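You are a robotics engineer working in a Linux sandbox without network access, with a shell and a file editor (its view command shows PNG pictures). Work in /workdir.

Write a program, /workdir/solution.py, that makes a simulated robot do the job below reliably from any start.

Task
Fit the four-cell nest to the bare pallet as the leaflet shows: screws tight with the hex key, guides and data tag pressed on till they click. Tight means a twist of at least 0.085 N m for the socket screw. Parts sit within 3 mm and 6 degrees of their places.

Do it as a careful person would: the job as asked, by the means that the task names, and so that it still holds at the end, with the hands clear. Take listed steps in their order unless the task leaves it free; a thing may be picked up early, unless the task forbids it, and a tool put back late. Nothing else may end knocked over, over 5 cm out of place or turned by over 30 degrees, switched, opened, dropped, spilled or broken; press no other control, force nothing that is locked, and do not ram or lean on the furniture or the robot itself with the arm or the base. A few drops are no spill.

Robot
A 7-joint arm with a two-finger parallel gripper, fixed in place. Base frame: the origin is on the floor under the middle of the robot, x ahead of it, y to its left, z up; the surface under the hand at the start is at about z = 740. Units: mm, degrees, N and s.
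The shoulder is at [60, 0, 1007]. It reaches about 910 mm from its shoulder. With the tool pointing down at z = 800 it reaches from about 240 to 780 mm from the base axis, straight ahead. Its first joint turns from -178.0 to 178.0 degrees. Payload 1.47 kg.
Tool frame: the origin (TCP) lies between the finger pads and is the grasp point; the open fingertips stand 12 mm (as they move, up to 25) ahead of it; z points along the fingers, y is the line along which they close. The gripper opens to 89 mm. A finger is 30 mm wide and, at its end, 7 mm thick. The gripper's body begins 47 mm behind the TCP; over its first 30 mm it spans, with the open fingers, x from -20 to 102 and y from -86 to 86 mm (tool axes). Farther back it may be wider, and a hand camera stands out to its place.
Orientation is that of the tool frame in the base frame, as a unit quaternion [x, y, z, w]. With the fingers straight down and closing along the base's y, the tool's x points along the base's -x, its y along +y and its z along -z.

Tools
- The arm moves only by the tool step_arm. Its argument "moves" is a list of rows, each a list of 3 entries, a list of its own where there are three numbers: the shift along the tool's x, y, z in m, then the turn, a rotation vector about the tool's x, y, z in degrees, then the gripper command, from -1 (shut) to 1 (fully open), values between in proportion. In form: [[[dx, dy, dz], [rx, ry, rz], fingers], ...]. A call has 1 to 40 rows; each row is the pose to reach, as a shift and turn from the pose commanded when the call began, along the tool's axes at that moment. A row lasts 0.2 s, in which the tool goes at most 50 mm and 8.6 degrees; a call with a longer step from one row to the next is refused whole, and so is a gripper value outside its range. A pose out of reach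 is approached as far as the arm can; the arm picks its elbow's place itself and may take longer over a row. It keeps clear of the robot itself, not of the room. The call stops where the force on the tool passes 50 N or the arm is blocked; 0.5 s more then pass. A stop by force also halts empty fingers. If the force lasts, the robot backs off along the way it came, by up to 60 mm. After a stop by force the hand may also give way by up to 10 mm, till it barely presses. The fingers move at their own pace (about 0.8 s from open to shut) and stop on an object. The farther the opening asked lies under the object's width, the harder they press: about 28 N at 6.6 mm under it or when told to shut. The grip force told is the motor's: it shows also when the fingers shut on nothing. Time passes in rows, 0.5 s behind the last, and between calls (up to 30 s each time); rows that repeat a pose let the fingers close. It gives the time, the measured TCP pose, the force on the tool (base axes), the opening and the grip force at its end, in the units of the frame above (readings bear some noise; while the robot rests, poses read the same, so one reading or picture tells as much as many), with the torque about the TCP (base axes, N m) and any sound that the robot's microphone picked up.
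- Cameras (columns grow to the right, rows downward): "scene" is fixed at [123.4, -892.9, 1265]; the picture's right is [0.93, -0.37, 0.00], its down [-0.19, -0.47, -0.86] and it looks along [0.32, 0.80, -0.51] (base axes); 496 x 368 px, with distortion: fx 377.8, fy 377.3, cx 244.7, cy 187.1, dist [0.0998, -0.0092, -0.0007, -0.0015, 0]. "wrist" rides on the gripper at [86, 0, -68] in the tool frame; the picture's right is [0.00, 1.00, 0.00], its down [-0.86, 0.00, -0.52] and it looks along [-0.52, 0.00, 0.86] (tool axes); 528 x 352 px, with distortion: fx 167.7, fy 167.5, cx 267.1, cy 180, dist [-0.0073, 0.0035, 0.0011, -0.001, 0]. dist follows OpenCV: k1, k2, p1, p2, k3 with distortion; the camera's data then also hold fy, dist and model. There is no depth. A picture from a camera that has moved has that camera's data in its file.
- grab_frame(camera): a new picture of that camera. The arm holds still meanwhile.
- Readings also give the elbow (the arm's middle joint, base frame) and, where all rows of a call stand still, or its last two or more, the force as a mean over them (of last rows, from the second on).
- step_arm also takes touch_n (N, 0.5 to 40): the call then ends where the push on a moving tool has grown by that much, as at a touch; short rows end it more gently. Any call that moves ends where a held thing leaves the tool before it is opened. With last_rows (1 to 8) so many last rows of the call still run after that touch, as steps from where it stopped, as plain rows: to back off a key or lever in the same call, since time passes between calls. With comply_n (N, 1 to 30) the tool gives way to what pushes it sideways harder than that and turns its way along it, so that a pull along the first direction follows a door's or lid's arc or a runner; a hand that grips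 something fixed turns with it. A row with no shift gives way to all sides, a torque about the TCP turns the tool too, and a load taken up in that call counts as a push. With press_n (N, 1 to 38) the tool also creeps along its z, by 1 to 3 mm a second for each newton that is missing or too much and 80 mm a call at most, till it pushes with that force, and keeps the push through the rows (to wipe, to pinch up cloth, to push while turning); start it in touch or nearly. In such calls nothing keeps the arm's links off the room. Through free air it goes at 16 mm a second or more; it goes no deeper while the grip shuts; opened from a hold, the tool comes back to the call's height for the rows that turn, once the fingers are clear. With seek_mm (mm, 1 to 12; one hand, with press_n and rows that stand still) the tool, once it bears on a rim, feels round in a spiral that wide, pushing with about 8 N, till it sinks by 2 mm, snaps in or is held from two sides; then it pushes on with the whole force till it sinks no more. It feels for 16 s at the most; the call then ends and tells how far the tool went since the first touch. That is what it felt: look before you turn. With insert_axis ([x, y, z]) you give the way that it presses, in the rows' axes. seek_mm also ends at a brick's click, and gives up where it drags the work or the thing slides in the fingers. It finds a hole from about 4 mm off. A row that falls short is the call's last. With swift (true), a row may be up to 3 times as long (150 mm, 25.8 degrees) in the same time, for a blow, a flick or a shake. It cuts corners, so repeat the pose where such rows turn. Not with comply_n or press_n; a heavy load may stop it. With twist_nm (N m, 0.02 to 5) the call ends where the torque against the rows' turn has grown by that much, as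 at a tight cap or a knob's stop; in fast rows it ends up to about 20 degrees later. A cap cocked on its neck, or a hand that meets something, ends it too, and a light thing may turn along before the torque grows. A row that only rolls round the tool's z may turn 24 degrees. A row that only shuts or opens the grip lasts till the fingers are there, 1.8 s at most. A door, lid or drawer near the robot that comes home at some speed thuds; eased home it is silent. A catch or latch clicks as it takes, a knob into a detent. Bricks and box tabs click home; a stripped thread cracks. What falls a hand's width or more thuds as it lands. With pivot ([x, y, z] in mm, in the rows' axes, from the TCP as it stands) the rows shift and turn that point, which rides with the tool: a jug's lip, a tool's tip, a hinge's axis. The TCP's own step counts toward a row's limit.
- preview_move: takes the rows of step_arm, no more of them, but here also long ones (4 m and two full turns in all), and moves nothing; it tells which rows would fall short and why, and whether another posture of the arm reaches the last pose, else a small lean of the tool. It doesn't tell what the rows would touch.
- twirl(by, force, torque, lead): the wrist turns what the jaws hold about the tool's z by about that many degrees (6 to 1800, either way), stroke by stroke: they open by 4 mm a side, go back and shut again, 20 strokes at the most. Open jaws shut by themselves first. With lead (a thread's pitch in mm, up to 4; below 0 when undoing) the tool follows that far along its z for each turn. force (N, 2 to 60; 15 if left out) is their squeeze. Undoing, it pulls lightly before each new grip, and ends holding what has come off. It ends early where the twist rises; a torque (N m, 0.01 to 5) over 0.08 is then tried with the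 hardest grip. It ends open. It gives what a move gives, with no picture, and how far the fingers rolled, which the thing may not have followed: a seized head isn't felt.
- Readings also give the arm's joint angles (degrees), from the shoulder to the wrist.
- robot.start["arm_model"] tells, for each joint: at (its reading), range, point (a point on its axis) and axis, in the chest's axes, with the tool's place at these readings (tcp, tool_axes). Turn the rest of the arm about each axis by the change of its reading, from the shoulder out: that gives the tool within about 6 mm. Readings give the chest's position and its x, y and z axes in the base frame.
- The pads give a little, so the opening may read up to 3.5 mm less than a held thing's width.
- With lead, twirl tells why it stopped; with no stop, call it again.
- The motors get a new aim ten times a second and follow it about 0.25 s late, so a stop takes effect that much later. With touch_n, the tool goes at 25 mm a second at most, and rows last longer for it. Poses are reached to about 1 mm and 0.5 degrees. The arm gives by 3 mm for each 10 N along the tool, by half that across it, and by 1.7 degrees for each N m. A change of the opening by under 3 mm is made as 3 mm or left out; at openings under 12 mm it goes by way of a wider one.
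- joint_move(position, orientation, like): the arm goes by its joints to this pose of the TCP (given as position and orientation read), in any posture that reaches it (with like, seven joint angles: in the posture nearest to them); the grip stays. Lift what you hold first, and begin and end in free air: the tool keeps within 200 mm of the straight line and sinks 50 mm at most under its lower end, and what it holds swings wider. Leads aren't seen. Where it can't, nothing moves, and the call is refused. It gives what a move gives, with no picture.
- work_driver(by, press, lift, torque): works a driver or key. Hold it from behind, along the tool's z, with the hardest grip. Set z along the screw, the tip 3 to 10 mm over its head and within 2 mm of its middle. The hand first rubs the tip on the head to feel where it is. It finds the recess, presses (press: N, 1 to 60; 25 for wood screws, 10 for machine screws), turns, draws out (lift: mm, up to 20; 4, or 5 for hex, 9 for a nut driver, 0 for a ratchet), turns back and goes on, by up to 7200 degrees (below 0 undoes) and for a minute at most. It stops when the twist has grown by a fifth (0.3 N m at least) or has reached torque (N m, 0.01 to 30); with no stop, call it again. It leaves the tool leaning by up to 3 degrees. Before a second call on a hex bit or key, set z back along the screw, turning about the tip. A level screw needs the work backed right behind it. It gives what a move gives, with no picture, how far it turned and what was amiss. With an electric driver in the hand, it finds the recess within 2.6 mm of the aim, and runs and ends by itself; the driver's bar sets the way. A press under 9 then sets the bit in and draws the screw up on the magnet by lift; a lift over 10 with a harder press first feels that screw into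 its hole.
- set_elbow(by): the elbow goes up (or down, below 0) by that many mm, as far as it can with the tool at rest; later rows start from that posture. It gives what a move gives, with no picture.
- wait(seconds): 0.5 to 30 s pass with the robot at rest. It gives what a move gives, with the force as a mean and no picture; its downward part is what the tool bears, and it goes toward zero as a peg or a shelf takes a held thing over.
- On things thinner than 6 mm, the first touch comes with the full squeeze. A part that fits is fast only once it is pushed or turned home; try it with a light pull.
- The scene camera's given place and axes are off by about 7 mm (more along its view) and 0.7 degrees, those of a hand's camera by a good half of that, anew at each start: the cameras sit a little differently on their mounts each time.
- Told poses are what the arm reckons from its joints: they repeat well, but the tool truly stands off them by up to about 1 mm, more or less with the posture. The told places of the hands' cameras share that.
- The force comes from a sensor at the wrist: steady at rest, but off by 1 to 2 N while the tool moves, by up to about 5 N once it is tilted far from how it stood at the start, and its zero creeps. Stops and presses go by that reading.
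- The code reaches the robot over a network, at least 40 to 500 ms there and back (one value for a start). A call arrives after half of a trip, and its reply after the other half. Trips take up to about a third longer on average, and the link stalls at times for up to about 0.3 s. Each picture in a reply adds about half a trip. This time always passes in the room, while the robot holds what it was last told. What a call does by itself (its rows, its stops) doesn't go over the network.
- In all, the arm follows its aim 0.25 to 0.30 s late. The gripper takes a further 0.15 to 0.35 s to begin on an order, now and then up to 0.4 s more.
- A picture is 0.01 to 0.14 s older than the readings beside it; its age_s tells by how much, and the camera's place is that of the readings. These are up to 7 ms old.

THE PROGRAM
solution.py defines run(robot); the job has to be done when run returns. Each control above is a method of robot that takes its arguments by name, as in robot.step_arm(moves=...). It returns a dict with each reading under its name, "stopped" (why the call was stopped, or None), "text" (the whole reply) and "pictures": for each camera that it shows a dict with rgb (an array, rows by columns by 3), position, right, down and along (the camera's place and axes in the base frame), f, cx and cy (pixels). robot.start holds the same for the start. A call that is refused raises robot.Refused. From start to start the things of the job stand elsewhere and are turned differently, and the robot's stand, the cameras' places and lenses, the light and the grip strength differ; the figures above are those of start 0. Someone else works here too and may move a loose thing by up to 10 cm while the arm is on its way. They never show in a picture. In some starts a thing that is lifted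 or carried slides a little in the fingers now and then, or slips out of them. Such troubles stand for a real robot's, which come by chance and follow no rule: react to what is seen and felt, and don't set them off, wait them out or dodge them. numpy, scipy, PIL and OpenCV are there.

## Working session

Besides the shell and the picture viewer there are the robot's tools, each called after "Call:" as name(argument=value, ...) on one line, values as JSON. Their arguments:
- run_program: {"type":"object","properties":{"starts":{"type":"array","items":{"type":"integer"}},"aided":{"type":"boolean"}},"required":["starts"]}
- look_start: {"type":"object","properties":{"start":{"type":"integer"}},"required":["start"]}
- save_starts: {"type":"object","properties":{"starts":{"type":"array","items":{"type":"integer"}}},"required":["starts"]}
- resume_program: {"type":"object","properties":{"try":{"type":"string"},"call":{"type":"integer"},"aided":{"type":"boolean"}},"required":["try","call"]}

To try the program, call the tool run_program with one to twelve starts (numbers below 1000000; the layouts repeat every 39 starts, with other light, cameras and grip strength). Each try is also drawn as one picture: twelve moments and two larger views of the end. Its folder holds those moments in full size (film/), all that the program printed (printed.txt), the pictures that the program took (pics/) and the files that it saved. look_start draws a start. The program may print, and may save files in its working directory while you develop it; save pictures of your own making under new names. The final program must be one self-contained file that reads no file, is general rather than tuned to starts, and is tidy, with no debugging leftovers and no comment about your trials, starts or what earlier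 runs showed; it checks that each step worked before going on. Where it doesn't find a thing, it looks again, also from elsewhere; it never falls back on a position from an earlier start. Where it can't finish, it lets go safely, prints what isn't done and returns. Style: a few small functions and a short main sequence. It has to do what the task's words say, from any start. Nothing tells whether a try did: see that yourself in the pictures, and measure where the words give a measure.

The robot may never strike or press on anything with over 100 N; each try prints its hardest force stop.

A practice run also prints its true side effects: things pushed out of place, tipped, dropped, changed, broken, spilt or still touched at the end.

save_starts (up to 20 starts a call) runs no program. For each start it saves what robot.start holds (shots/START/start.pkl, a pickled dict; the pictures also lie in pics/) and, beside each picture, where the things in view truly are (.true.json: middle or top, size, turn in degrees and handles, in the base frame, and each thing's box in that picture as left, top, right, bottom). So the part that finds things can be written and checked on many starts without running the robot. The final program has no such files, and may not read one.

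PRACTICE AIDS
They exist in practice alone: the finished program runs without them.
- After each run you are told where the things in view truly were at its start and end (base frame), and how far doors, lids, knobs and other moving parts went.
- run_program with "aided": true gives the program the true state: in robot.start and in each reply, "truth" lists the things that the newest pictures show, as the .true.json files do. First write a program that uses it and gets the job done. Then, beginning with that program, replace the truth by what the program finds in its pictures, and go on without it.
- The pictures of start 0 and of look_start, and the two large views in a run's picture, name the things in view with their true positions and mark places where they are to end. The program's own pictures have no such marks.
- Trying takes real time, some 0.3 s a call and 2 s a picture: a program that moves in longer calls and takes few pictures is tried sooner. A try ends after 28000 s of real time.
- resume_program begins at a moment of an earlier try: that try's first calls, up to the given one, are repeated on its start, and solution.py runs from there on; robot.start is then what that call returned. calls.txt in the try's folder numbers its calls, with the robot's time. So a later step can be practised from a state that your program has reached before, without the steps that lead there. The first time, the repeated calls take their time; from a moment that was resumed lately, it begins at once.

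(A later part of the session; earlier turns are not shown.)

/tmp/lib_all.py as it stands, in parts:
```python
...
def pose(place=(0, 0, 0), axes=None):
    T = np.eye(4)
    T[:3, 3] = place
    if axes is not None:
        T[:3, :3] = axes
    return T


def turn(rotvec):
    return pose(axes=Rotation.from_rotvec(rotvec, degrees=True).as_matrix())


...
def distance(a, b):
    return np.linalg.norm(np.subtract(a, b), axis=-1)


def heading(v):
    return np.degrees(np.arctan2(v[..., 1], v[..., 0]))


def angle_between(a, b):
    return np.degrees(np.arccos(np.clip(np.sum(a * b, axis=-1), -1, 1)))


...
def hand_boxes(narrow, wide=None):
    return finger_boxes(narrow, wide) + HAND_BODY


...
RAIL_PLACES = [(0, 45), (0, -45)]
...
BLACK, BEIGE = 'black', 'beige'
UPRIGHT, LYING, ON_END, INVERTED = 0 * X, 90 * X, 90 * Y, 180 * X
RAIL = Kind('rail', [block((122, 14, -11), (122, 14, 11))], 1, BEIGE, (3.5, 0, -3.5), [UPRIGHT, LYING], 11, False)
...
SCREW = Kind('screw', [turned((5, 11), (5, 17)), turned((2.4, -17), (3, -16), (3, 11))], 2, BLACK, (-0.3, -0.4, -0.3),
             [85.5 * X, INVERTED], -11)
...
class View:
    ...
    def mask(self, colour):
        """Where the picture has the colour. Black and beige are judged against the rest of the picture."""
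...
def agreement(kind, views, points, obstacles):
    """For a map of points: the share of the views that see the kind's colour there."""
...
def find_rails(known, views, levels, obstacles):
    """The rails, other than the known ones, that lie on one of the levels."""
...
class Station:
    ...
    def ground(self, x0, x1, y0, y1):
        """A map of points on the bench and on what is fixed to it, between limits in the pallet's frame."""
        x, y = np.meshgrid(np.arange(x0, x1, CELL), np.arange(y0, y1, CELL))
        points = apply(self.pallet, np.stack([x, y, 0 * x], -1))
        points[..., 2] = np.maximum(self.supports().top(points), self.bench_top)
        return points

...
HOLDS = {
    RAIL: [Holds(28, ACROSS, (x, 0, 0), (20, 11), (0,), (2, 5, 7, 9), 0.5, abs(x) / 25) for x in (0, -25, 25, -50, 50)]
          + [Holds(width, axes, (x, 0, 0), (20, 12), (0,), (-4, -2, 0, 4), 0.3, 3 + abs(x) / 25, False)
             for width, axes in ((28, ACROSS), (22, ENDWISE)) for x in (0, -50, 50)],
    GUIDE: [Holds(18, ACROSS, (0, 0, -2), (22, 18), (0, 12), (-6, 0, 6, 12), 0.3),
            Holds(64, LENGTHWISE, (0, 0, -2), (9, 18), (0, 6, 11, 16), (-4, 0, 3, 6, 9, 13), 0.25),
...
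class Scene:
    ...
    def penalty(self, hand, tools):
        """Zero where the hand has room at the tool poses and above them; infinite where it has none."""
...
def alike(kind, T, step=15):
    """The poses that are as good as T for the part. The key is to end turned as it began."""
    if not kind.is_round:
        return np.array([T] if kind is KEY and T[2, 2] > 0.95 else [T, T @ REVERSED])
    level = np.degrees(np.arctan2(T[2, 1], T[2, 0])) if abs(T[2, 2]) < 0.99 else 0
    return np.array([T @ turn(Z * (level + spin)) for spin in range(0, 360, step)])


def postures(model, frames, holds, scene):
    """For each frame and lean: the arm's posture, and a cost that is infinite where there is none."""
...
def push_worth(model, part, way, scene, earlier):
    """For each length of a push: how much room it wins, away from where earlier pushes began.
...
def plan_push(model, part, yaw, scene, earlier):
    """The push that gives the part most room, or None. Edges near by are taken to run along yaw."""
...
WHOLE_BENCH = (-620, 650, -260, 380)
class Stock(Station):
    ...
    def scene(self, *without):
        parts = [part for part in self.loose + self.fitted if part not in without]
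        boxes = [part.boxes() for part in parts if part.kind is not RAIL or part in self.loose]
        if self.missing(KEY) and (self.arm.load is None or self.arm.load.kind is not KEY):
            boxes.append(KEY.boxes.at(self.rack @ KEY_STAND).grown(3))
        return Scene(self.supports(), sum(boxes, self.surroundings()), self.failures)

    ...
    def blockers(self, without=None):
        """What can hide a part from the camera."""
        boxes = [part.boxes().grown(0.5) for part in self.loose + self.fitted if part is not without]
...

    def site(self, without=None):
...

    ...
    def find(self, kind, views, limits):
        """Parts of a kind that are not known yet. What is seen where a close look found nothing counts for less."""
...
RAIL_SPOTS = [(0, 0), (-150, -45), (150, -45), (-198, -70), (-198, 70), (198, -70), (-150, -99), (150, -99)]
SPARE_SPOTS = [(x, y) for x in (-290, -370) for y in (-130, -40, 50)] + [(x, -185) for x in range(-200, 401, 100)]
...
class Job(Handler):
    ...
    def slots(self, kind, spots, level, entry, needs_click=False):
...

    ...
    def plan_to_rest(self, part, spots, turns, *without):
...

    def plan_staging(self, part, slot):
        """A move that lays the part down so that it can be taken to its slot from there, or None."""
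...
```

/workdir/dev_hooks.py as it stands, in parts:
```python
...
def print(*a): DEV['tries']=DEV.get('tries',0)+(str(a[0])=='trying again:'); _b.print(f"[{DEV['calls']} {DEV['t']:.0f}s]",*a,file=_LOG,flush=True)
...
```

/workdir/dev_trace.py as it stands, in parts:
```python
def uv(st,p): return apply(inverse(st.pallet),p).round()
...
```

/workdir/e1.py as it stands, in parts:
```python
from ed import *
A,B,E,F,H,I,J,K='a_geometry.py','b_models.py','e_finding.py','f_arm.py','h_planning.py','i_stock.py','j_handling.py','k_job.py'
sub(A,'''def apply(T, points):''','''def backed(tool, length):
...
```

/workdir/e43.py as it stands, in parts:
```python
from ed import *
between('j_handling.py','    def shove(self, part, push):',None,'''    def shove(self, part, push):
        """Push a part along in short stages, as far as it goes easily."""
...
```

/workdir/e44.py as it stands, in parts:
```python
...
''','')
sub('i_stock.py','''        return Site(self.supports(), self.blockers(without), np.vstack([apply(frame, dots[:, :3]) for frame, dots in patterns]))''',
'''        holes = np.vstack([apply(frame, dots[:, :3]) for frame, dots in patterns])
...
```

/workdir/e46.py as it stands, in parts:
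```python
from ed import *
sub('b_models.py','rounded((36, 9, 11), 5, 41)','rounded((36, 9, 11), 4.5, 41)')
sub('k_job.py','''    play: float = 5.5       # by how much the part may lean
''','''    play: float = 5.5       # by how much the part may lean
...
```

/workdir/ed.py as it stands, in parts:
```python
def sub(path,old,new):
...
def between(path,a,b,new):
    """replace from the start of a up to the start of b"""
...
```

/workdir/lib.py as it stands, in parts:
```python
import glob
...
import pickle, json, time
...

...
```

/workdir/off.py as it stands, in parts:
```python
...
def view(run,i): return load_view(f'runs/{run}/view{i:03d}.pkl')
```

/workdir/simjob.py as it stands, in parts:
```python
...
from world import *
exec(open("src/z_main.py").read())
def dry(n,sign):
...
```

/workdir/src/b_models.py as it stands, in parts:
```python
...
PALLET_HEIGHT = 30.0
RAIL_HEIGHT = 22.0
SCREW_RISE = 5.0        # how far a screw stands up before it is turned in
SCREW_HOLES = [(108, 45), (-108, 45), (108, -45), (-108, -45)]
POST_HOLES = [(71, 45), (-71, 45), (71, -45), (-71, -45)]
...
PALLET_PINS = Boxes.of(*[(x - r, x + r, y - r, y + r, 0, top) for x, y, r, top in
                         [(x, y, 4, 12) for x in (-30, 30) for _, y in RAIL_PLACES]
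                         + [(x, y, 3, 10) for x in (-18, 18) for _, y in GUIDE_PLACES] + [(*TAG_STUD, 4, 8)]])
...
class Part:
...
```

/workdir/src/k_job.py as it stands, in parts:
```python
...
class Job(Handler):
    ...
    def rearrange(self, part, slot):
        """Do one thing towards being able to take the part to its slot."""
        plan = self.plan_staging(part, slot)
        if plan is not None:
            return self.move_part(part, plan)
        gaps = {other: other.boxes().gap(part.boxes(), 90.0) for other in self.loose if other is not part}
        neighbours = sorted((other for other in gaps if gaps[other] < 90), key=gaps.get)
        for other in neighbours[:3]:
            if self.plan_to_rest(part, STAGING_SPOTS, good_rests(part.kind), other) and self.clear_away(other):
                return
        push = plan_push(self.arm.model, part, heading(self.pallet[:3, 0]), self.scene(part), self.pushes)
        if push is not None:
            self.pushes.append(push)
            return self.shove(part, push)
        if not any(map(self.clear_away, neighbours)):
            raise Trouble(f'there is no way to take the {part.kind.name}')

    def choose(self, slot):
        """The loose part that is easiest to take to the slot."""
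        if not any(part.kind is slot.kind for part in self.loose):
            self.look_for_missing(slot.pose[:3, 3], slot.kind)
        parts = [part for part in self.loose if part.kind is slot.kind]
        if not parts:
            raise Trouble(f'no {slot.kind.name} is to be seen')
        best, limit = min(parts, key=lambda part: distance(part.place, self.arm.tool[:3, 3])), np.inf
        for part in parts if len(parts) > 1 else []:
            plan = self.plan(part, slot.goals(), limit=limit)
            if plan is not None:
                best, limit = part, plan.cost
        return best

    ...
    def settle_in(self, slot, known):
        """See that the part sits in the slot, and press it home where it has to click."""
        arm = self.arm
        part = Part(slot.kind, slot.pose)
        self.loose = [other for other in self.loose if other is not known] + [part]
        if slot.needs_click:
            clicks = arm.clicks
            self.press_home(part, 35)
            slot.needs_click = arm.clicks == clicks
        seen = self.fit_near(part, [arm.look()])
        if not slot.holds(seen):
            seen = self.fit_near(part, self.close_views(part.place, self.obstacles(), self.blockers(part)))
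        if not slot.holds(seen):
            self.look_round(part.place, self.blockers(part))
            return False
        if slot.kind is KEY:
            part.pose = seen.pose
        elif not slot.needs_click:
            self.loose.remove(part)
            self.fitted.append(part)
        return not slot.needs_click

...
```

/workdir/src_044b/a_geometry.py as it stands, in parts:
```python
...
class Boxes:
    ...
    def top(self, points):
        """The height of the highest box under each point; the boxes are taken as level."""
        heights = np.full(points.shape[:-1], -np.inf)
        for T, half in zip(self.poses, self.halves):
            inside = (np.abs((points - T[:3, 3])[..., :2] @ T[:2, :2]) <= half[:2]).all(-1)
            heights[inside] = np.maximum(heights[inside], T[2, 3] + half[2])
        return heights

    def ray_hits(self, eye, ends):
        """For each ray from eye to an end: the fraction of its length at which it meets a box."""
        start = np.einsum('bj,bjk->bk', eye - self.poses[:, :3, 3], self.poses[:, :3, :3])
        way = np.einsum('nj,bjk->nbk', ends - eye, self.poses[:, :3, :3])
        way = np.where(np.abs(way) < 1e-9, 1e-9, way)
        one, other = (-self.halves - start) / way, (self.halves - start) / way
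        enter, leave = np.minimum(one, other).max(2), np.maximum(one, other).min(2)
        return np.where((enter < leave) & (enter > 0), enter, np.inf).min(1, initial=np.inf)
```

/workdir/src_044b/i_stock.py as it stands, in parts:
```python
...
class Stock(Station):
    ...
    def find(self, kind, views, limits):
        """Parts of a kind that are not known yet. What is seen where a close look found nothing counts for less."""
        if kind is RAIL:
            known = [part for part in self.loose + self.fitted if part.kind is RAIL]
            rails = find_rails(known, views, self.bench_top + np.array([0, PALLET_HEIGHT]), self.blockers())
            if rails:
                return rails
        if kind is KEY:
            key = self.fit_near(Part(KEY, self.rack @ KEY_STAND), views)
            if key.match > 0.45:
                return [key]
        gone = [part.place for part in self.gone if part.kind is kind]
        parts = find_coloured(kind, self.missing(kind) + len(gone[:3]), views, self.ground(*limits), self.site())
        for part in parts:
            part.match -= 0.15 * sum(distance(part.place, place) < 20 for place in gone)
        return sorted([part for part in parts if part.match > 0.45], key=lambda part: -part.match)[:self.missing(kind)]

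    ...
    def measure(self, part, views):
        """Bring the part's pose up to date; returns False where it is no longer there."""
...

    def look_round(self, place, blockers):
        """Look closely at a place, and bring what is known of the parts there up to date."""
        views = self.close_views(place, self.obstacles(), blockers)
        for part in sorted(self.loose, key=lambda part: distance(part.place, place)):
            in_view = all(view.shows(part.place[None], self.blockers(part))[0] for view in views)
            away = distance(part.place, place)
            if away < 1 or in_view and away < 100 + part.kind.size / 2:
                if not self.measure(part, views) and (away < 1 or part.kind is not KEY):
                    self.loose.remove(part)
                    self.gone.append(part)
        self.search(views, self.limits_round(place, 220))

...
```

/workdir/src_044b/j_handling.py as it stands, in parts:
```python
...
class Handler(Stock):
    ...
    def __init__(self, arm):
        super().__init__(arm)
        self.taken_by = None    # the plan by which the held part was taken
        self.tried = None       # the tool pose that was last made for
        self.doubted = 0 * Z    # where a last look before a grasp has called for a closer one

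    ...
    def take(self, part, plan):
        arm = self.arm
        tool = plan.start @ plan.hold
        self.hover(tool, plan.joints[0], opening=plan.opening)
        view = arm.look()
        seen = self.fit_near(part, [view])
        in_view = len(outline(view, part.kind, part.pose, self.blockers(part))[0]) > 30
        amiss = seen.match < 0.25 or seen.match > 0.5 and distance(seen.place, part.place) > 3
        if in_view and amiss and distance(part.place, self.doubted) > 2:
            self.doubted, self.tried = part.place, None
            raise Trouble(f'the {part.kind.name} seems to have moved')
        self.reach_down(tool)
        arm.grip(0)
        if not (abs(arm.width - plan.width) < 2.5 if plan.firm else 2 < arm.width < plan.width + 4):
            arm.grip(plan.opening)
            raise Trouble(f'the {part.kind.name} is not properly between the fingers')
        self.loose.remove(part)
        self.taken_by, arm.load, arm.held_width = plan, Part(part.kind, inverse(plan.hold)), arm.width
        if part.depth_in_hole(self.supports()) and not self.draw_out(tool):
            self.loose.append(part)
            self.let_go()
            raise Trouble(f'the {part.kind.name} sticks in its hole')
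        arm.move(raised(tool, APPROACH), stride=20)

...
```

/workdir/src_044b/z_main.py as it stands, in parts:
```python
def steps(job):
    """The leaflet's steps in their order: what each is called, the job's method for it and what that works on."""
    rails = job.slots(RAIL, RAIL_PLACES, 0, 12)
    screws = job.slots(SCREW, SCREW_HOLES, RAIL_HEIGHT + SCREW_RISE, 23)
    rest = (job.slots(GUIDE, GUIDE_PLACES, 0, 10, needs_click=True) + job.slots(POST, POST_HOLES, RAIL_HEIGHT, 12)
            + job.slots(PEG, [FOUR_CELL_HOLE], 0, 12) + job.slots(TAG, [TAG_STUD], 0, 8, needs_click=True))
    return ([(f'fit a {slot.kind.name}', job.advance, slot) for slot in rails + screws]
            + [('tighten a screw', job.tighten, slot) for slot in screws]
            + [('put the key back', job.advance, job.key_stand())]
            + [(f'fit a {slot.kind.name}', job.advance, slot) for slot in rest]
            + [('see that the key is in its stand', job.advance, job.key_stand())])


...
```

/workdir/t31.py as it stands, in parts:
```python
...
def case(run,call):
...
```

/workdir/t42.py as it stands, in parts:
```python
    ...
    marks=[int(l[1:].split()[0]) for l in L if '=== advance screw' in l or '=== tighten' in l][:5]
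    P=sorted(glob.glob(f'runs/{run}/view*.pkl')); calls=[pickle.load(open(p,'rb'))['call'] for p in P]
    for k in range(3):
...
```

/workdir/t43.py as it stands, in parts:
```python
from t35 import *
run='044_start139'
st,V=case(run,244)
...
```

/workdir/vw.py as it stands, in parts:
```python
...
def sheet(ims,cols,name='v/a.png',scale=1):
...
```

View /workdir/v/a.png

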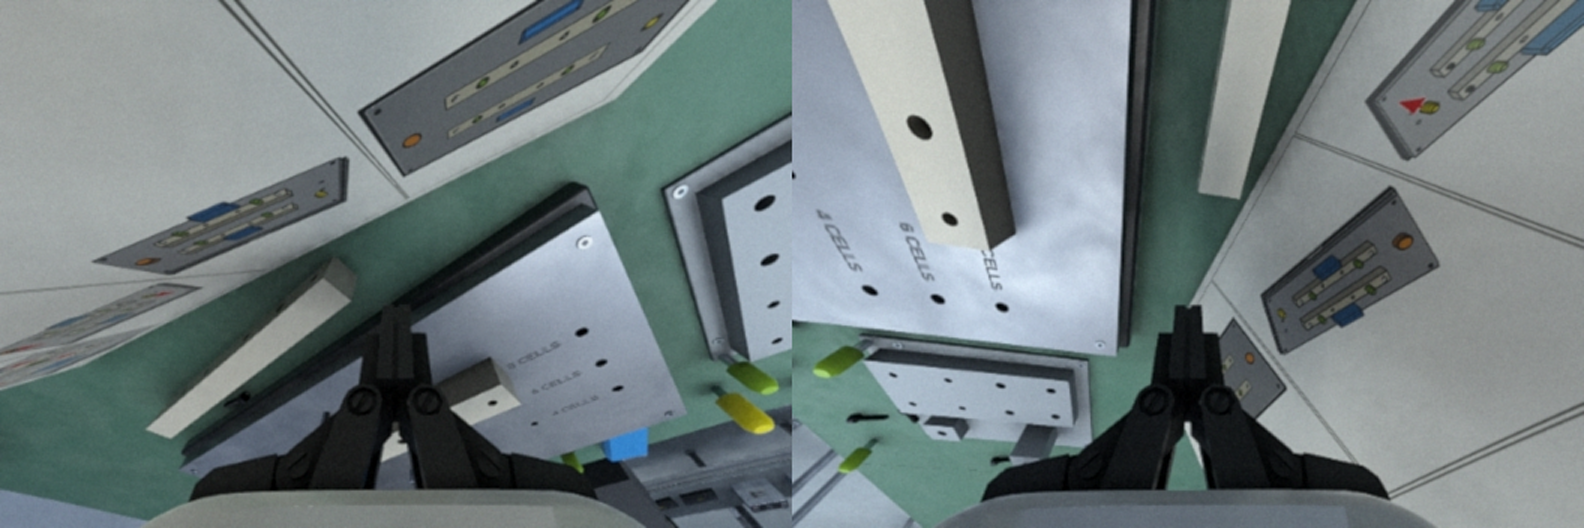

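```bash
cd /workdir && cat > t44.py <<'E'
from t35 import *
def show(st,L): return [(p.kind.name[-5:],uv(st,p.place).tolist(),round(angle_between(p.pose[:3,2],Z)),round(p.match,2)) for p in L]
run='044_start139'
st,_=case(run,56); V=[view(run,i) for i in (16,17,18)]
print(show(st,st.loose)[:2]); print([(uv(st,np.array(t['centre'])).tolist(),t['yaw']-round(heading(st.pallet[:3,0])),t['tilt']) for t in V[1].truth if 'rail' in t['name']])
st.loose=[p for p in st.loose if p.kind is not RAIL or distance(uv(st,p.place)[:2],(-285,130))<5]
print('find',show(st,st.find(RAIL,V,WHOLE_BENCH)))
known=[p for p in st.loose if p.kind is RAIL]
print('12 up',show(st,find_rails(known,V,st.bench_top+np.array([42]),st.blockers())))
ims=[v.rgb for v in V]+[np.dstack([v.mask(BEIGE)*255]*3) for v in V]; sheet(ims,3)
st,V=case(run,244)
P=st.find(RAIL,V,WHOLE_BENCH); print(show(st,P)); p=P[0]; st.loose.append(p)
S=st.find(SCREW,V,WHOLE_BENCH); print(show(st,S))
slot=st.slots(RAIL,RAIL_PLACES,0,12)[1]
print('staging',st.plan_staging(p,slot))
for turns in ([LYING,-LYING],):
    pl=st.plan_to_rest(p,RAIL_SPOTS+SPARE_SPOTS,turns); print('rest',pl and (pl.cost,pl.width,uv(st,pl.goal[:3,3])))
for h in HOLDS[RAIL]:
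    j,c=postures(st.arm.model,alike(RAIL,p.pose),h,st.scene(p))
    best=np.inf
    for a,b in zip(*np.nonzero(np.isfinite(c))):
        ok=np.isfinite(h.costs[b])
        if ok.any(): best=min(best,(st.scene(p).penalty(hand_boxes(h.width,h.width+7),alike(RAIL,p.pose)[a]@h.poses[b][ok])+c[a,b]).min())
    print(h.width,np.isfinite(c).sum(),best)
print(plan_push(st.arm.model,p,heading(st.pallet[:3,0]),st.scene(p),[]))
for side in range(0,360,45):
    way=turn(Z*(side+heading(st.pallet[:3,0])))[:3,0]; print(side,push_worth(st.arm.model,p,way,st.scene(p),[]).round(1))
E
python3 t44.py
```

```text
[('rail', [-350.0, -101.0, -18.0], 0, np.float64(1.0)), ('rail', [-285.0, 130.0, -18.0], 0, np.float64(0.83))]
[([-284.0, 130.0, -19.0], 95.0, 0), ([-1.0, 44.0, 23.0], 180.0, 0)]
find []
12 up [('rail', [-2.0, 45.0, 23.0], 0, np.float64(1.0))]
[]Traceback (most recent call last):
  File "/workdir/t44.py", line 12, in <module>
    P=st.find(RAIL,V,WHOLE_BENCH); print(show(st,P)); p=P[0]; st.loose.append(p)
                                                        ~^^^
IndexError: list index out of range
```

View /workdir/v/a.png

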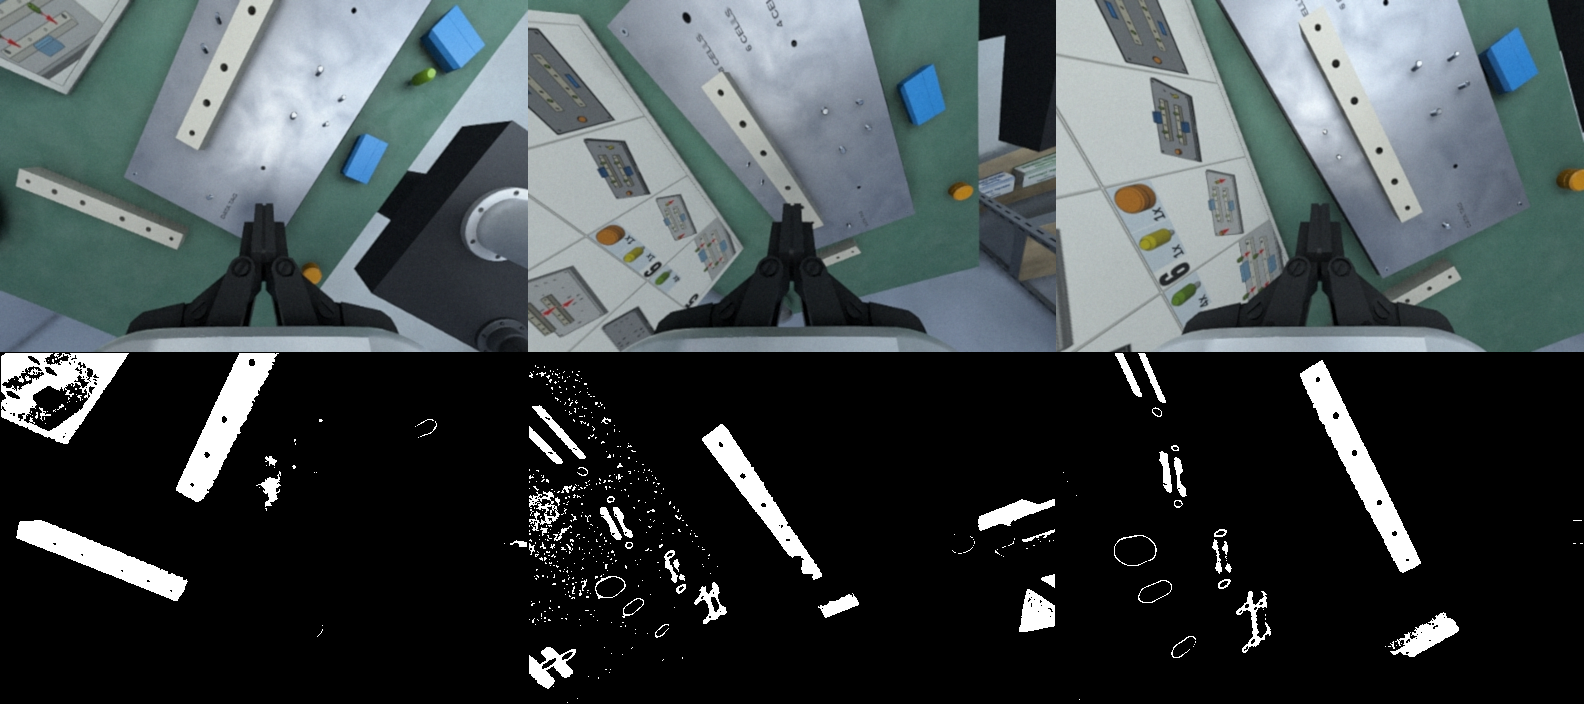

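```bash
cd /workdir && cat > e48.py <<'E'
from ed import *
sub('i_stock.py','''            rails = find_rails(known, views, self.bench_top + np.array([0, PALLET_HEIGHT]), self.blockers())''',
'''            levels = [self.bench_top, *self.pallet[2, 3] + np.array([0, DOWEL_HEIGHT, RAIL_HEIGHT])]
            rails = find_rails(known, views, levels, self.blockers())''')
sub('b_models.py','RAIL_HEIGHT = 22.0\n','RAIL_HEIGHT = 22.0\nDOWEL_HEIGHT = 12.0\n')
sub('b_models.py','[(x, y, 4, 12) for x in (-30, 30)','[(x, y, 4, DOWEL_HEIGHT) for x in (-30, 30)')
sub('z_main.py','job.slots(RAIL, RAIL_PLACES, 0, 12)','job.slots(RAIL, RAIL_PLACES, 0, DOWEL_HEIGHT)')
E
python3 e48.py; python3 - <<'E'
s=open('/workdir/t44.py').read()
s=s.replace("P=st.find(RAIL,V,WHOLE_BENCH); print(show(st,P)); p=P[0]; st.loose.append(p)","p=Part(RAIL,st.pallet@pose((-40,163,-16))@turn(Z*1)@turn(LYING)); st.loose.append(p); print(st.measure(p,V),show(st,[p]))")
open('/workdir/t44.py','w').write(s)
E
python3 t44.py
```

```text
[('rail', [-350.0, -101.0, -18.0], 0, np.float64(1.0)), ('rail', [-285.0, 130.0, -18.0], 0, np.float64(0.83))]
[([-284.0, 130.0, -19.0], 95.0, 0), ([-1.0, 44.0, 23.0], 180.0, 0)]
find [('rail', [-2.0, 45.0, 23.0], 0, np.float64(1.0))]
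12 up [('rail', [-2.0, 45.0, 23.0], 0, np.float64(1.0))]
True [('rail', [-38.0, 164.0, -14.0], 89, np.float64(0.66))]
[]
staging Plan(cost=np.float64(10.595781358967702), width=22, opening=37, start=array([[  0.02,   0.01,   1.  , 656.85],
       [ -1.  ,  -0.  ,   0.02,  44.5 ],
       [  0.  ,  -1.  ,   0.01, 756.44],
       [  0.  ,   0.  ,   0.  ,   1.  ]]), goal=array([[  0.87,   0.37,   0.33, 542.51],
       [ -0.5 ,   0.64,   0.58, 376.01],
       [  0.  ,  -0.67,   0.74, 757.58],
       [  0.  ,   0.  ,   0.  ,   1.  ]]), hold=array([[  1.  ,   0.  ,   0.  ,   0.  ],
       [  0.  ,  -0.  ,   1.  , -25.06],
       [  0.  ,  -1.  ,  -0.  ,   0.  ],
       [  0.  ,   0.  ,   0.  ,   1.  ]]), joints=(array([ 4.29, 37.68, -0.03, 96.54, -0.15, 45.24, 93.15]), array([-14.92,  52.73,  51.37, 129.05,   8.2 , -24.69,  30.89])), firm=False)
rest (np.float64(4.008970383928246), 22, array([-198.,   70.,   14.]))
28 0 inf
28 0 inf
28 0 inf
28 0 inf
28 0 inf
28 0 inf
28 0 inf
28 0 inf
22 34 0.06761814164516819
22 34 0.06761814164516819
22 34 0.06761814164516819
Push(cost=np.float64(-8.62974691620989), origin=array([656.85,  44.5 , 756.44]), way=array([-0.,  1.,  0.]), opening=0, start=array([[ -0.92,  -0.38,   0.  , 649.15],
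       [ -0.38,   0.92,   0.  , -92.76],
       [  0.  ,   0.  ,  -1.  , 767.7 ],
       [  0.  ,   0.  ,   0.  ,   1.  ]]), end=array([[ -0.92,  -0.38,   0.  , 649.13],
       [ -0.38,   0.92,   0.  , -41.76],
       [  0.  ,   0.  ,  -1.  , 767.7 ],
       [  0.  ,   0.  ,   0.  ,   1.  ]]), joints=array([ -8.98,  34.21,  -0.  ,  95.71,   0.  ,  50.07, 148.53]), on_shank=False)
0 [ -inf  -inf  -1.8  -2.7  -3.6  -5.2  -6.8  -8.3  -9.8 -12.8  -inf  -inf  -inf  -inf  -inf  -inf  -inf  -inf  -inf]
45 [-inf -inf  -9. -inf -inf -inf -inf -inf -inf -inf -inf -inf -inf -inf -inf -inf -inf -inf -inf]
90 [ -inf  -inf -10.3  -inf  -inf  -inf  -inf  -inf  -inf  -inf  -inf  -inf  -inf  -inf  -inf  -inf  -inf  -inf  -inf]
135 [ -inf  -inf  -5.2  -7.7 -10.   -inf  -inf  -inf  -inf  -inf  -inf  -inf  -inf  -inf  -inf  -inf  -inf  -inf  -inf]
180 [-inf -inf  3.8  5.7  7.6  8.8 10.  11.1 11.4 11.3 10.8 10.4 10.   9.5  9.1  8.6  8.2  7.7  7.2]
225 [ -inf  -inf   5.3   1.6  -2.2  -6.7 -11.1  -inf  -inf  -inf  -inf  -inf  -inf  -inf  -inf  -inf  -inf  -inf  -inf]
270 [-inf -inf  1.8 -3.7 -9.2 -inf -inf -inf -inf -inf -inf -inf -inf -inf -inf -inf -inf -inf -inf]
315 [ -inf  -inf   5.3   1.6  -2.2  -6.7 -11.1  -inf  -inf  -inf  -inf  -inf  -inf  -inf  -inf  -inf  -inf  -inf  -inf]
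```

```bash
cd /workdir && cat > t45.py <<'E'
from t35 import *
def show(st,L): return [(p.kind.name[-5:],uv(st,p.place).tolist(),round(angle_between(p.pose[:3,2],Z)),round(heading(p.pose[:3,0])-heading(st.pallet[:3,0])),round(p.match,2)) for p in L]
run='044_start139'
st,_=case(run,171)
P=sorted(glob.glob(f'runs/{run}/view*.pkl')); print([(i,pickle.load(open(p,'rb'))['call']) for i,p in enumerate(P)][28:80])
ims=[]
for idx in (range(30,33),range(33,39),range(50,53),range(53,59),range(59,67),range(67,69)):
    V=[view(run,i) for i in idx]
    F=st.find(RAIL,V,WHOLE_BENCH); print(idx,show(st,F))
V=[view(run,i) for i in range(59,69)]
sheet([v.rgb for v in V]+[np.dstack([v.mask(BEIGE)*255]*3) for v in V],5,scale=0.7)
E
python3 t45.py; grep -n "BEIGE" -A8 src/d_camera.py
```

```text
[(28, 116), (29, 117), (30, 119), (31, 121), (32, 123), (33, 125), (34, 127), (35, 129), (36, 131), (37, 134), (38, 137), (39, 139), (40, 142), (41, 146), (42, 153), (43, 156), (44, 160), (45, 162), (46, 165), (47, 167), (48, 169), (49, 171), (50, 173), (51, 175), (52, 177), (53, 179), (54, 181), (55, 183), (56, 185), (57, 188), (58, 191), (59, 193), (60, 195), (61, 197), (62, 199), (63, 201), (64, 203), (65, 205), (66, 207), (67, 209), (68, 212), (69, 214), (70, 216), (71, 219), (72, 235), (73, 237), (74, 239), (75, 241), (76, 244), (77, 246), (78, 248), (79, 250)]
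range(30, 33) []
range(33, 39) [('rail', [23.0, 42.0, 37.0], 90, 0, np.float64(0.48))]
range(50, 53) []
range(53, 59) []
range(59, 67) [('rail', [134.0, 190.0, -14.0], 99, 167, np.float64(0.54))]
range(67, 69) []
67:            elif colour == BEIGE:
68-                warmth = np.log(self.smooth + 8) @ (1, 0, -1)
69-                found = (np.abs(warmth - np.median(warmth) - 0.23) < 0.12) & (grey > 70)
70-            else:
71-                hue, strength, light = cv2.split(cv2.cvtColor(self.smooth / 255, cv2.COLOR_RGB2HSV))
72-                found = ((hue / 2 - colour[0]) % 180 < colour[1] - colour[0] + 1) & (strength > 0.4) & (light > 0.15)
73-            self.images[colour] = np.pad(np.float32(found[1:-1, 1:-1]), 1)
74-        return self.images[colour]
75-
```

View /workdir/v/a.png

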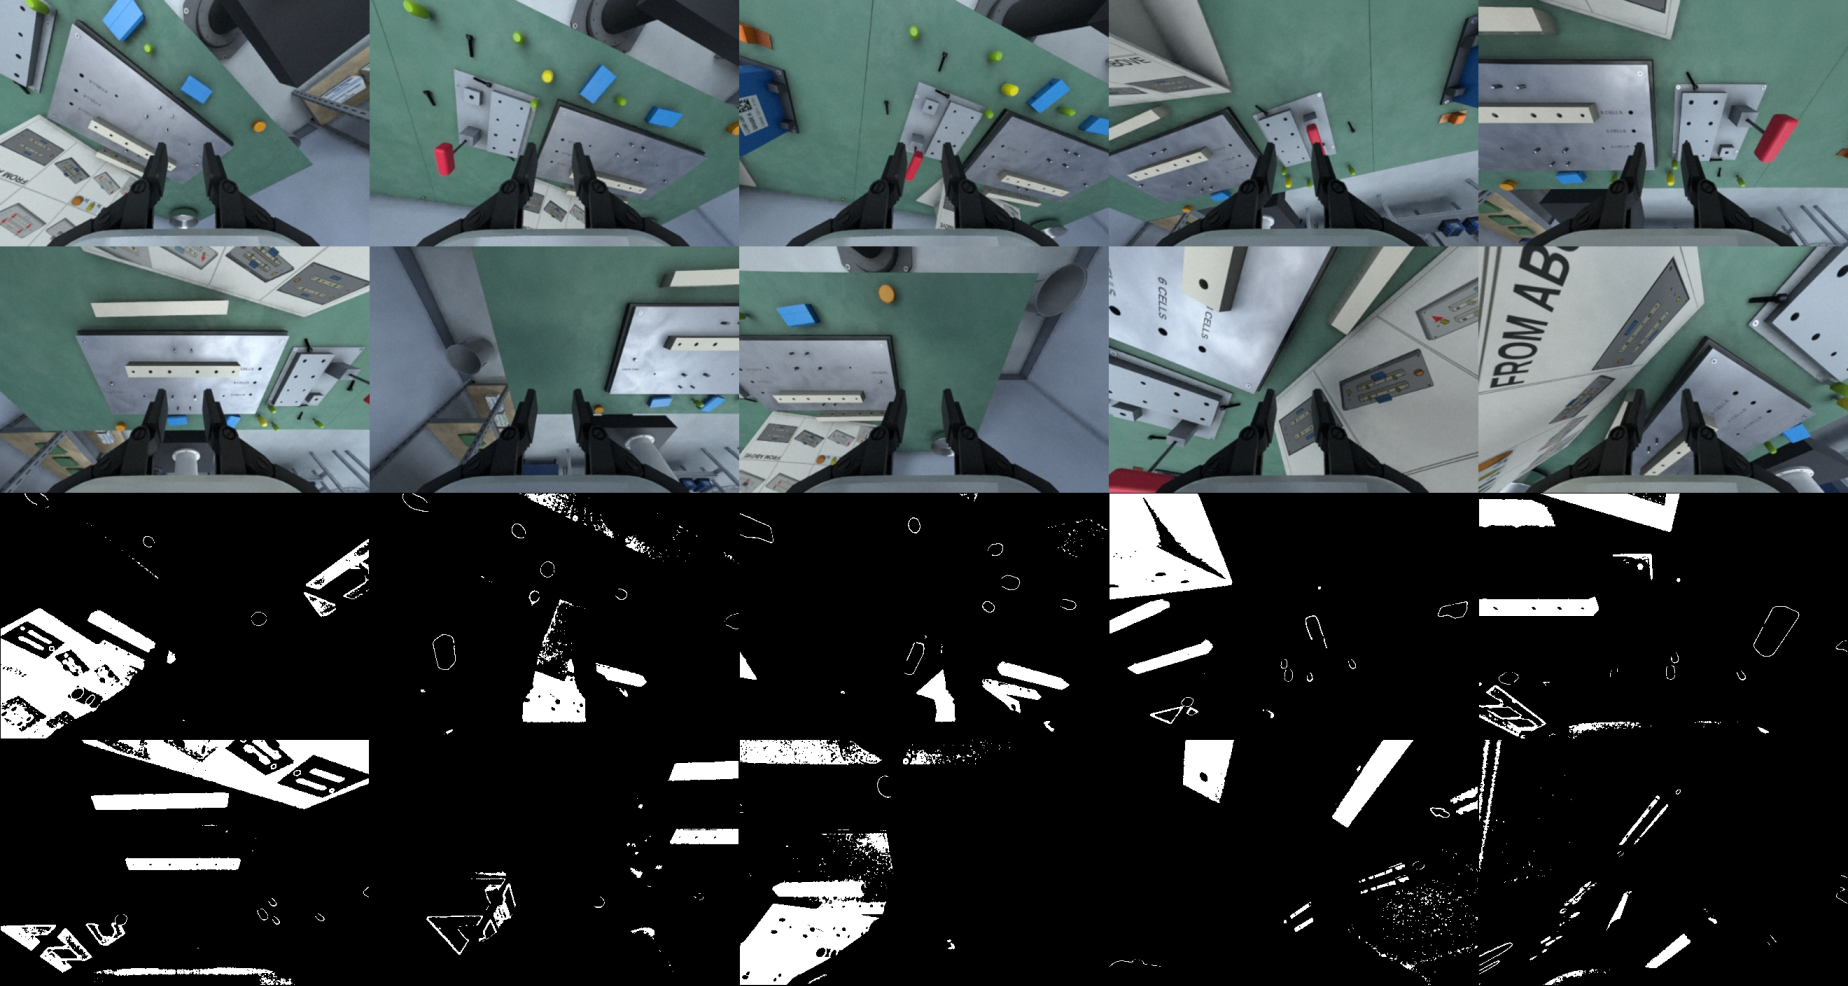

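```bash
cd /workdir && cat > t46.py <<'E'
from t35 import *
import lib
def show(st,L): return [(p.kind.name[-5:],uv(st,p.place).tolist(),round(angle_between(p.pose[:3,2],Z)),round(heading(p.pose[:3,0])-heading(st.pallet[:3,0])),round(p.match,2)) for p in L]
run='044_start139'
st,_=case(run,171)
_s=lib.settle
def settle(kind,guesses,views,site):
    r=_s(kind,guesses,views,site); print('   guesses',show(st,[Part(kind,T) for T in guesses]),'->',show(st,[r])); return r
lib.settle=settle
ims=[]
for idx in (range(30,33),range(33,39),range(50,53),range(59,67),range(67,69),range(75,77)):
    V=[view(run,i) for i in idx]
    T=st.pallet@pose((-40,163,-16))@turn(Z*1)@turn(LYING)
    print(idx,'truth:'); settle(RAIL,[T],V,st.site()); print(' search')
    F=st.find(RAIL,V,WHOLE_BENCH); print(idx,show(st,F))
    g=st.ground(-400,400,-100,300); ims.append(np.dstack([agreement(RAIL,V,g+13*Z,st.blockers())[::-1]*255]*3))
sheet(ims,3,scale=1.5)
E
python3 t46.py | sed 's/np.float64//g; s/\.0\b//g'
```

```text
range(30, 33) truth:
   guesses [('rail', [-40, 163, -16], 90, 1, 1)] -> [('rail', [-42, 165, -16], 90, 1, (0.55))]
 search
   guesses [('rail', [-2, 40, 34], 0, 0, 1), ('rail', [-2, 42, 36], 90, 0, 1)] -> [('rail', [0, 43, 36], 90, 0, (0.22))]
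   guesses [('rail', [-44, 170, 11], 0, 0, 1), ('rail', [-32, 216, 11], 90, 165, 1)] -> [('rail', [-30, 218, 11], 90, 167, (0.09))]
   guesses [('rail', [-44, 170, 11], 0, 0, 1), ('rail', [-32, 216, 11], 90, 165, 1)] -> [('rail', [-30, 218, 11], 90, 167, (0.09))]
   guesses [('rail', [-2, 40, 34], 0, 0, 1), ('rail', [-2, 42, 36], 90, 0, 1)] -> [('rail', [0, 43, 36], 90, 0, (0.22))]
   guesses [('rail', [-44, 170, 11], 0, 0, 1), ('rail', [-32, 216, 11], 90, 165, 1)] -> [('rail', [-30, 218, 11], 90, 167, (0.09))]
   guesses [('rail', [-2, 40, 34], 0, 0, 1), ('rail', [-2, 42, 36], 90, 0, 1)] -> [('rail', [0, 43, 36], 90, 0, (0.22))]
   guesses [('rail', [-44, 170, 11], 0, 0, 1), ('rail', [-46, 220, 14], 90, 165, 1)] -> [('rail', [-48, 213, 14], 90, 167, (0))]
   guesses [('rail', [26, 174, 3], 7, 3, 1), ('rail', [28, 202, 2], 90, 165, 1)] -> [('rail', [36, 202, 2], 90, 173, (0.22))]
range(30, 33) []
range(33, 39) truth:
   guesses [('rail', [-40, 163, -16], 90, 1, 1)] -> [('rail', [-40, 164, -13], 87, 1, (0.62))]
 search
   guesses [('rail', [-44, 174, 11], 0, 0, 1), ('rail', [46, 198, 1], 90, 168, 1)] -> [('rail', [50, 200, 1], 90, 172, (0.27))]
   guesses [('rail', [-80, 174, 11], 0, 0, 1), ('rail', [46, 198, 1], 90, 168, 1)] -> [('rail', [50, 200, 1], 90, 172, (0.27))]
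   guesses [('rail', [24, 40, 34], 0, 0, 1), ('rail', [24, 44, 36], 90, 0, 1)] -> [('rail', [23, 42, 37], 90, 0, (0.48))]
   guesses [('rail', [-80, 174, 11], 0, 0, 1), ('rail', [-36, 218, 12], 90, 165, 1)] -> [('rail', [-34, 217, 12], 90, 168, (0.07))]
   guesses [('rail', [48, 194, -2], 8, 168, 1), ('rail', [46, 198, 1], 90, 168, 1)] -> [('rail', [47, 204, -2], 172, 172, (0.28))]
   guesses [('rail', [-80, 174, 11], 0, 0, 1), ('rail', [-36, 218, 12], 90, 165, 1)] -> [('rail', [-34, 217, 12], 90, 168, (0.07))]
   guesses [('rail', [98, 182, -19], 0, 168, 1), ('rail', [98, 186, -16], 90, 168, 1)] -> [('rail', [95, 201, -16], 90, 167, (0.26))]
   guesses [('rail', [-80, 174, 11], 0, 0, 1), ('rail', [-82, 178, 14], 90, 3, 1)] -> [('rail', [-82, 166, 11], 180, 1, (0))]
range(33, 39) [('rail', [23, 42, 37], 90, 0, (0.48))]
range(50, 53) truth:
   guesses [('rail', [-40, 163, -16], 90, 1, 1)] -> [('rail', [-41, 163, -13], 85, 0, (0.57))]
 search
   guesses [('rail', [2, 40, 34], 0, 0, 1), ('rail', [2, 42, 36], 90, 0, 1)] -> [('rail', [2, 42, 37], 90, 0, (0.28))]
   guesses [('rail', [-52, 172, 11], 0, 3, 1), ('rail', [-36, 216, 12], 90, 165, 1)] -> [('rail', [-31, 218, 12], 90, 164, (0.09))]
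   guesses [('rail', [128, 176, -19], 0, 168, 1), ('rail', [132, 176, -16], 90, 168, 1)] -> [('rail', [137, 195, -19], 180, 168, (0.32))]
   guesses [('rail', [-52, 172, 11], 0, 3, 1), ('rail', [-36, 216, 12], 90, 165, 1)] -> [('rail', [-31, 218, 12], 90, 164, (0.09))]
   guesses [('rail', [-52, 172, 11], 0, 3, 1), ('rail', [-36, 216, 12], 90, 165, 1)] -> [('rail', [-31, 218, 12], 90, 164, (0.09))]
   guesses [('rail', [2, 40, 34], 0, 0, 1), ('rail', [2, 42, 36], 90, 0, 1)] -> [('rail', [2, 42, 37], 90, 0, (0.28))]
   guesses [('rail', [2, 40, 34], 0, 0, 1), ('rail', [2, 42, 36], 90, 0, 1)] -> [('rail', [2, 42, 37], 90, 0, (0.28))]
   guesses [('rail', [-52, 172, 11], 0, 3, 1), ('rail', [-36, 216, 12], 90, 165, 1)] -> [('rail', [-31, 218, 12], 90, 164, (0.09))]
   guesses [('rail', [128, 176, -19], 0, 168, 1), ('rail', [132, 176, -16], 90, 168, 1)] -> [('rail', [137, 195, -19], 180, 168, (0.32))]
range(50, 53) []
range(59, 67) truth:
   guesses [('rail', [-40, 163, -16], 90, 1, 1)] -> [('rail', [-40, 165, -13], 93, 1, (0.76))]
 search
   guesses [('rail', [-34, 164, 10], 13, 0, 1), ('rail', [-34, 166, 13], 90, 3, 1)] -> [('rail', [-40, 164, -14], 87, 1, (0.48))]
   guesses [('rail', [10, 42, 34], 0, 0, 1), ('rail', [10, 48, 36], 90, 0, 1)] -> [('rail', [16, 60, 36], 90, 0, (0.33))]
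   guesses [('rail', [62, 192, -3], 7, 168, 1), ('rail', [126, 180, -16], 90, 165, 1)] -> [('rail', [134, 190, -14], 99, 167, (0.54))]
   guesses [('rail', [10, 42, 34], 0, 0, 1), ('rail', [10, 48, 36], 90, 0, 1)] -> [('rail', [16, 60, 36], 90, 0, (0.33))]
   guesses [('rail', [10, 42, 34], 0, 0, 1), ('rail', [10, 48, 36], 90, 0, 1)] -> [('rail', [16, 60, 36], 90, 0, (0.33))]
   guesses [('rail', [-170, 160, -0], 9, 3, 1), ('rail', [-170, 160, 3], 90, 3, 1)] -> [('rail', [-166, 160, 3], 90, 2, (0.1))]
   guesses [('rail', [88, 170, -15], 2, 3, 1), ('rail', [88, 170, -12], 90, 3, 1)] -> [('rail', [86, 167, -12], 90, 2, (0.27))]
range(59, 67) [('rail', [134, 190, -14], 99, 167, (0.54))]
range(67, 69) truth:
   guesses [('rail', [-40, 163, -16], 90, 1, 1)] -> [('rail', [-40, 160, -16], 90, 4, (0.16))]
 search
range(67, 69) []
range(75, 77) truth:
   guesses [('rail', [-40, 163, -16], 90, 1, 1)] -> [('rail', [-38, 164, -14], 89, 1, (0.69))]
 search
   guesses [('rail', [-76, 160, 11], 0, 3, 1), ('rail', [-76, 160, 14], 90, 3, 1)] -> [('rail', [-86, 164, 14], 90, 1, (0))]
   guesses [('rail', [-76, 160, 11], 0, 3, 1), ('rail', [-76, 160, 14], 90, 3, 1)] -> [('rail', [-86, 164, 14], 90, 1, (0))]
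   guesses [('rail', [-76, 160, 11], 0, 3, 1), ('rail', [-76, 160, 14], 90, 3, 1)] -> [('rail', [-86, 164, 14], 90, 1, (0))]
range(75, 77) []
```

View /workdir/v/a.png

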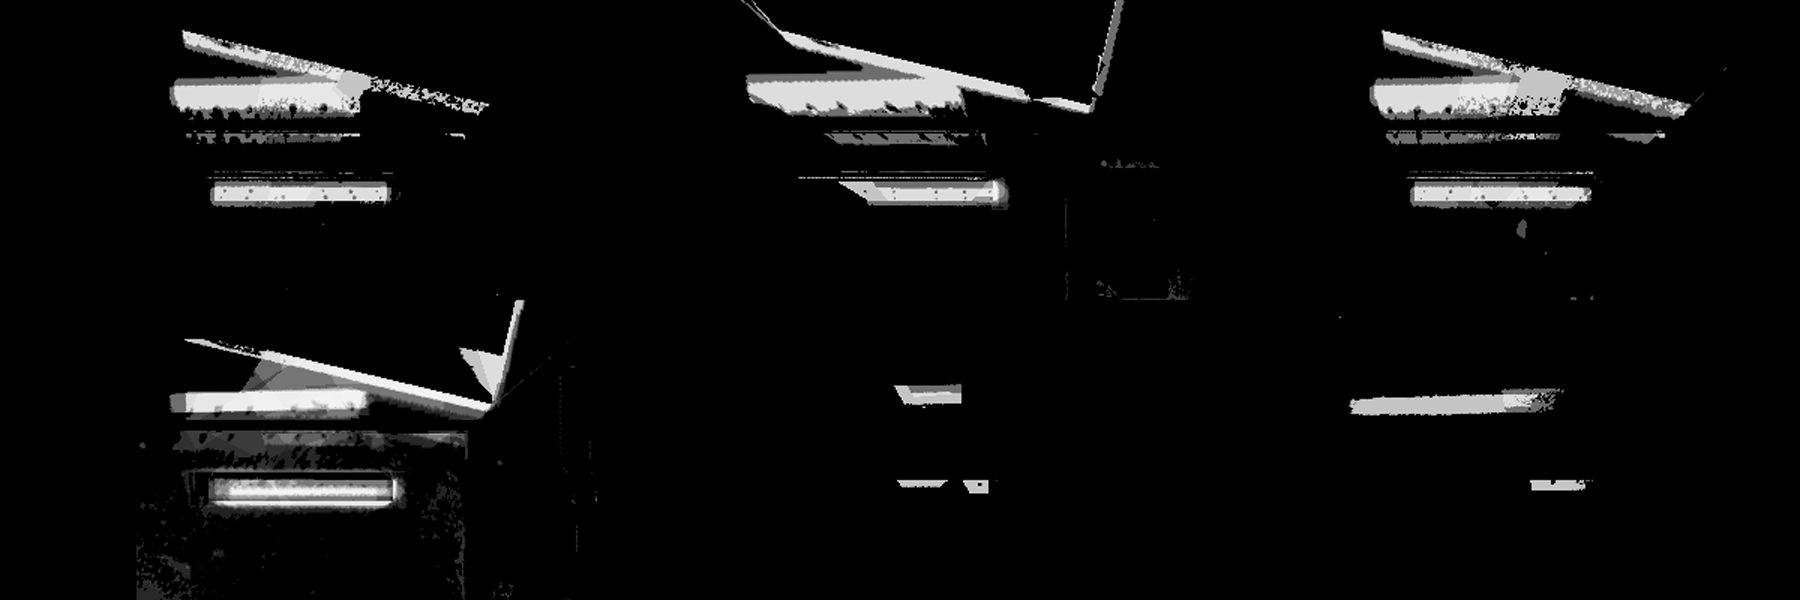

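```bash
cd /workdir && cat > e49.py <<'E'
from ed import *
between('a_geometry.py','''        """The height of the highest box under each point;''','''    def ray_hits''','''        """The height of the highest box under or over each point."""
        heights = np.full(points.shape[:-1], -np.inf)
        for T, half in zip(self.poses, self.halves):
            start, way = (points[..., :2] - T[:2, 3]) @ T[:2, :3], np.where(np.abs(T[2, :3]) < 1e-9, 1e-9, T[2, :3])
            middle, reach = -start / way, half / np.abs(way)
            enter, leave = (middle - reach).max(-1), (middle + reach).min(-1)
            heights = np.where(enter < leave, np.maximum(heights, T[2, 3] + leave), heights)
        return heights

''')
sub('i_stock.py','''                    self.loose.remove(part)
                    self.gone.append(part)
''','''                    self.doubt(part)
''')
sub('i_stock.py','''    def look_round(self''','''    def doubt(self, part):
        """Forget a part, so that it is looked for anew."""
        self.loose.remove(part)
        self.gone.append(part)

    def look_round(self''')
sub('k_job.py','''        if not any(map(self.clear_away, neighbours)):
''','''        if not any(map(self.clear_away, neighbours)):
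            if part in self.loose:
                self.doubt(part)
''')
sub('k_job.py','''        if not parts:
''','''        if not parts:
            self.gone = []
''')
sub('j_handling.py','self.doubted = 0 * Z ','self.queried = 0 * Z ')
sub('j_handling.py','self.doubted) > 2','self.queried) > 2')
sub('j_handling.py','self.doubted, self.tried','self.queried, self.tried')
E
python3 e49.py; python3 t46.py | sed 's/np.float64//g; s/\.0\b//g' | grep "^range" | grep -v truth; ./rng.sh 044_start136 595 660 170; ./rng.sh 044_start142 505 590 170
```

```text
range(30, 33) [('rail', [-42, 165, -16], 90, 1, (0.55))]
range(33, 39) [('rail', [-38, 164, -14], 174, 2, (0.52))]
range(50, 53) [('rail', [-42, 166, -16], 90, 1, (0.57))]
range(59, 67) [('rail', [-40, 165, -13], 93, 1, (0.76))]
range(67, 69) []
range(75, 77) []
[595 1132s] take stop post [ 392. -203. -14.] m0.82 cost 0.7 w 16 31 tilts 0 0 to [ 71. -45. 26.] view 110
[602 1143s] width 16.0
[608 1150s] LET FALL stop post [ 452. -148. 842.] tilt 0
[608 1150s] trying again: it slipped out of the fingers
[608 1150s] LOOK FOR {'stop post': 1} view 111
[614 1156s] still missing {}
[618 1164s] take stop post [ 164. -215. -14.] m0.86 cost 1.5 w 16 31 tilts 22 22 to [ 71. -45. 26.] view 116
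[626 1180s] width 16.0
[630 1183s] hold stop post true-est [ 0.72 -0.05 -0.23] tilt 0 0.3 yaw -136.0 -44.8 ('in tool', array([ 0.6, -0.5, -0. ]))
[630 1183s] inhand fit 117 [-2.3 0.6 1.1] [ 0.6 -0.8 0.2] 0.74 tilt 23
[638 1194s] DONE stop post true-est [0.82 0.31 0.06] tilt 0 0.0 yaw -136.0 -90.0 
[638 1194s] === advance stop post [-71. -45. 26.]
[646 1206s] trying again: there is no way to take the stop post
[650 1224s] trying again: there is no way to take the stop post
[654 1241s] trying again: there is no way to take the stop post
[658 1261s] trying again: there is no way to take the stop post
[505 926s] MOVED hex key [472.0, -385.0, 829.0] 0.0 -> [473.0, -385.0, 796.0] 0.0 0
[510 930s] DONE hex key true-est [-0.5 1.76 0.46] tilt 2 0.0 yaw 0.0 -0.0 
[510 930s] === advance side guide [ 0. 85. 20.]
[515 939s] take side guide [-266. -179. -21.] m0.82 cost 4.1 w 64 79 tilts -52 38 to [ 0. 85. 20.] view 91
[522 949s] step_arm {} [273.8, 270.0, 811.0] F [1.0, 1.0, -0.3] w 53.3 ['stopped in row 3: the held thing left the tool']
[522 949s] trying again: it slipped out of the fingers
[522 949s] LOOK FOR {'side guide': 1} view 92
[528 955s] still missing {}
[534 963s] CLEAR side guide [ 105. -182. -21.]
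[540 972s] CLEAR side guide [ 104. -182. -21.]
[546 1002s] CLEAR stop post [ 198. -197. -14.]
[550 1009s] take stop post [ 198. -197. -14.] m0.78 cost 0.5 w 16 31 tilts 22 22 to [ 300. -185. -14.] view 103
[559 1025s] width 16.0
[571 1043s] CLEAR side guide [ 104. -182. -21.]
[577 1053s] CLEAR side guide [ 104. -182. -21.]
[583 1083s] trying again: there is no way to take the side guide
[590 1093s] CLEAR side guide [ 104. -182. -21.]
```

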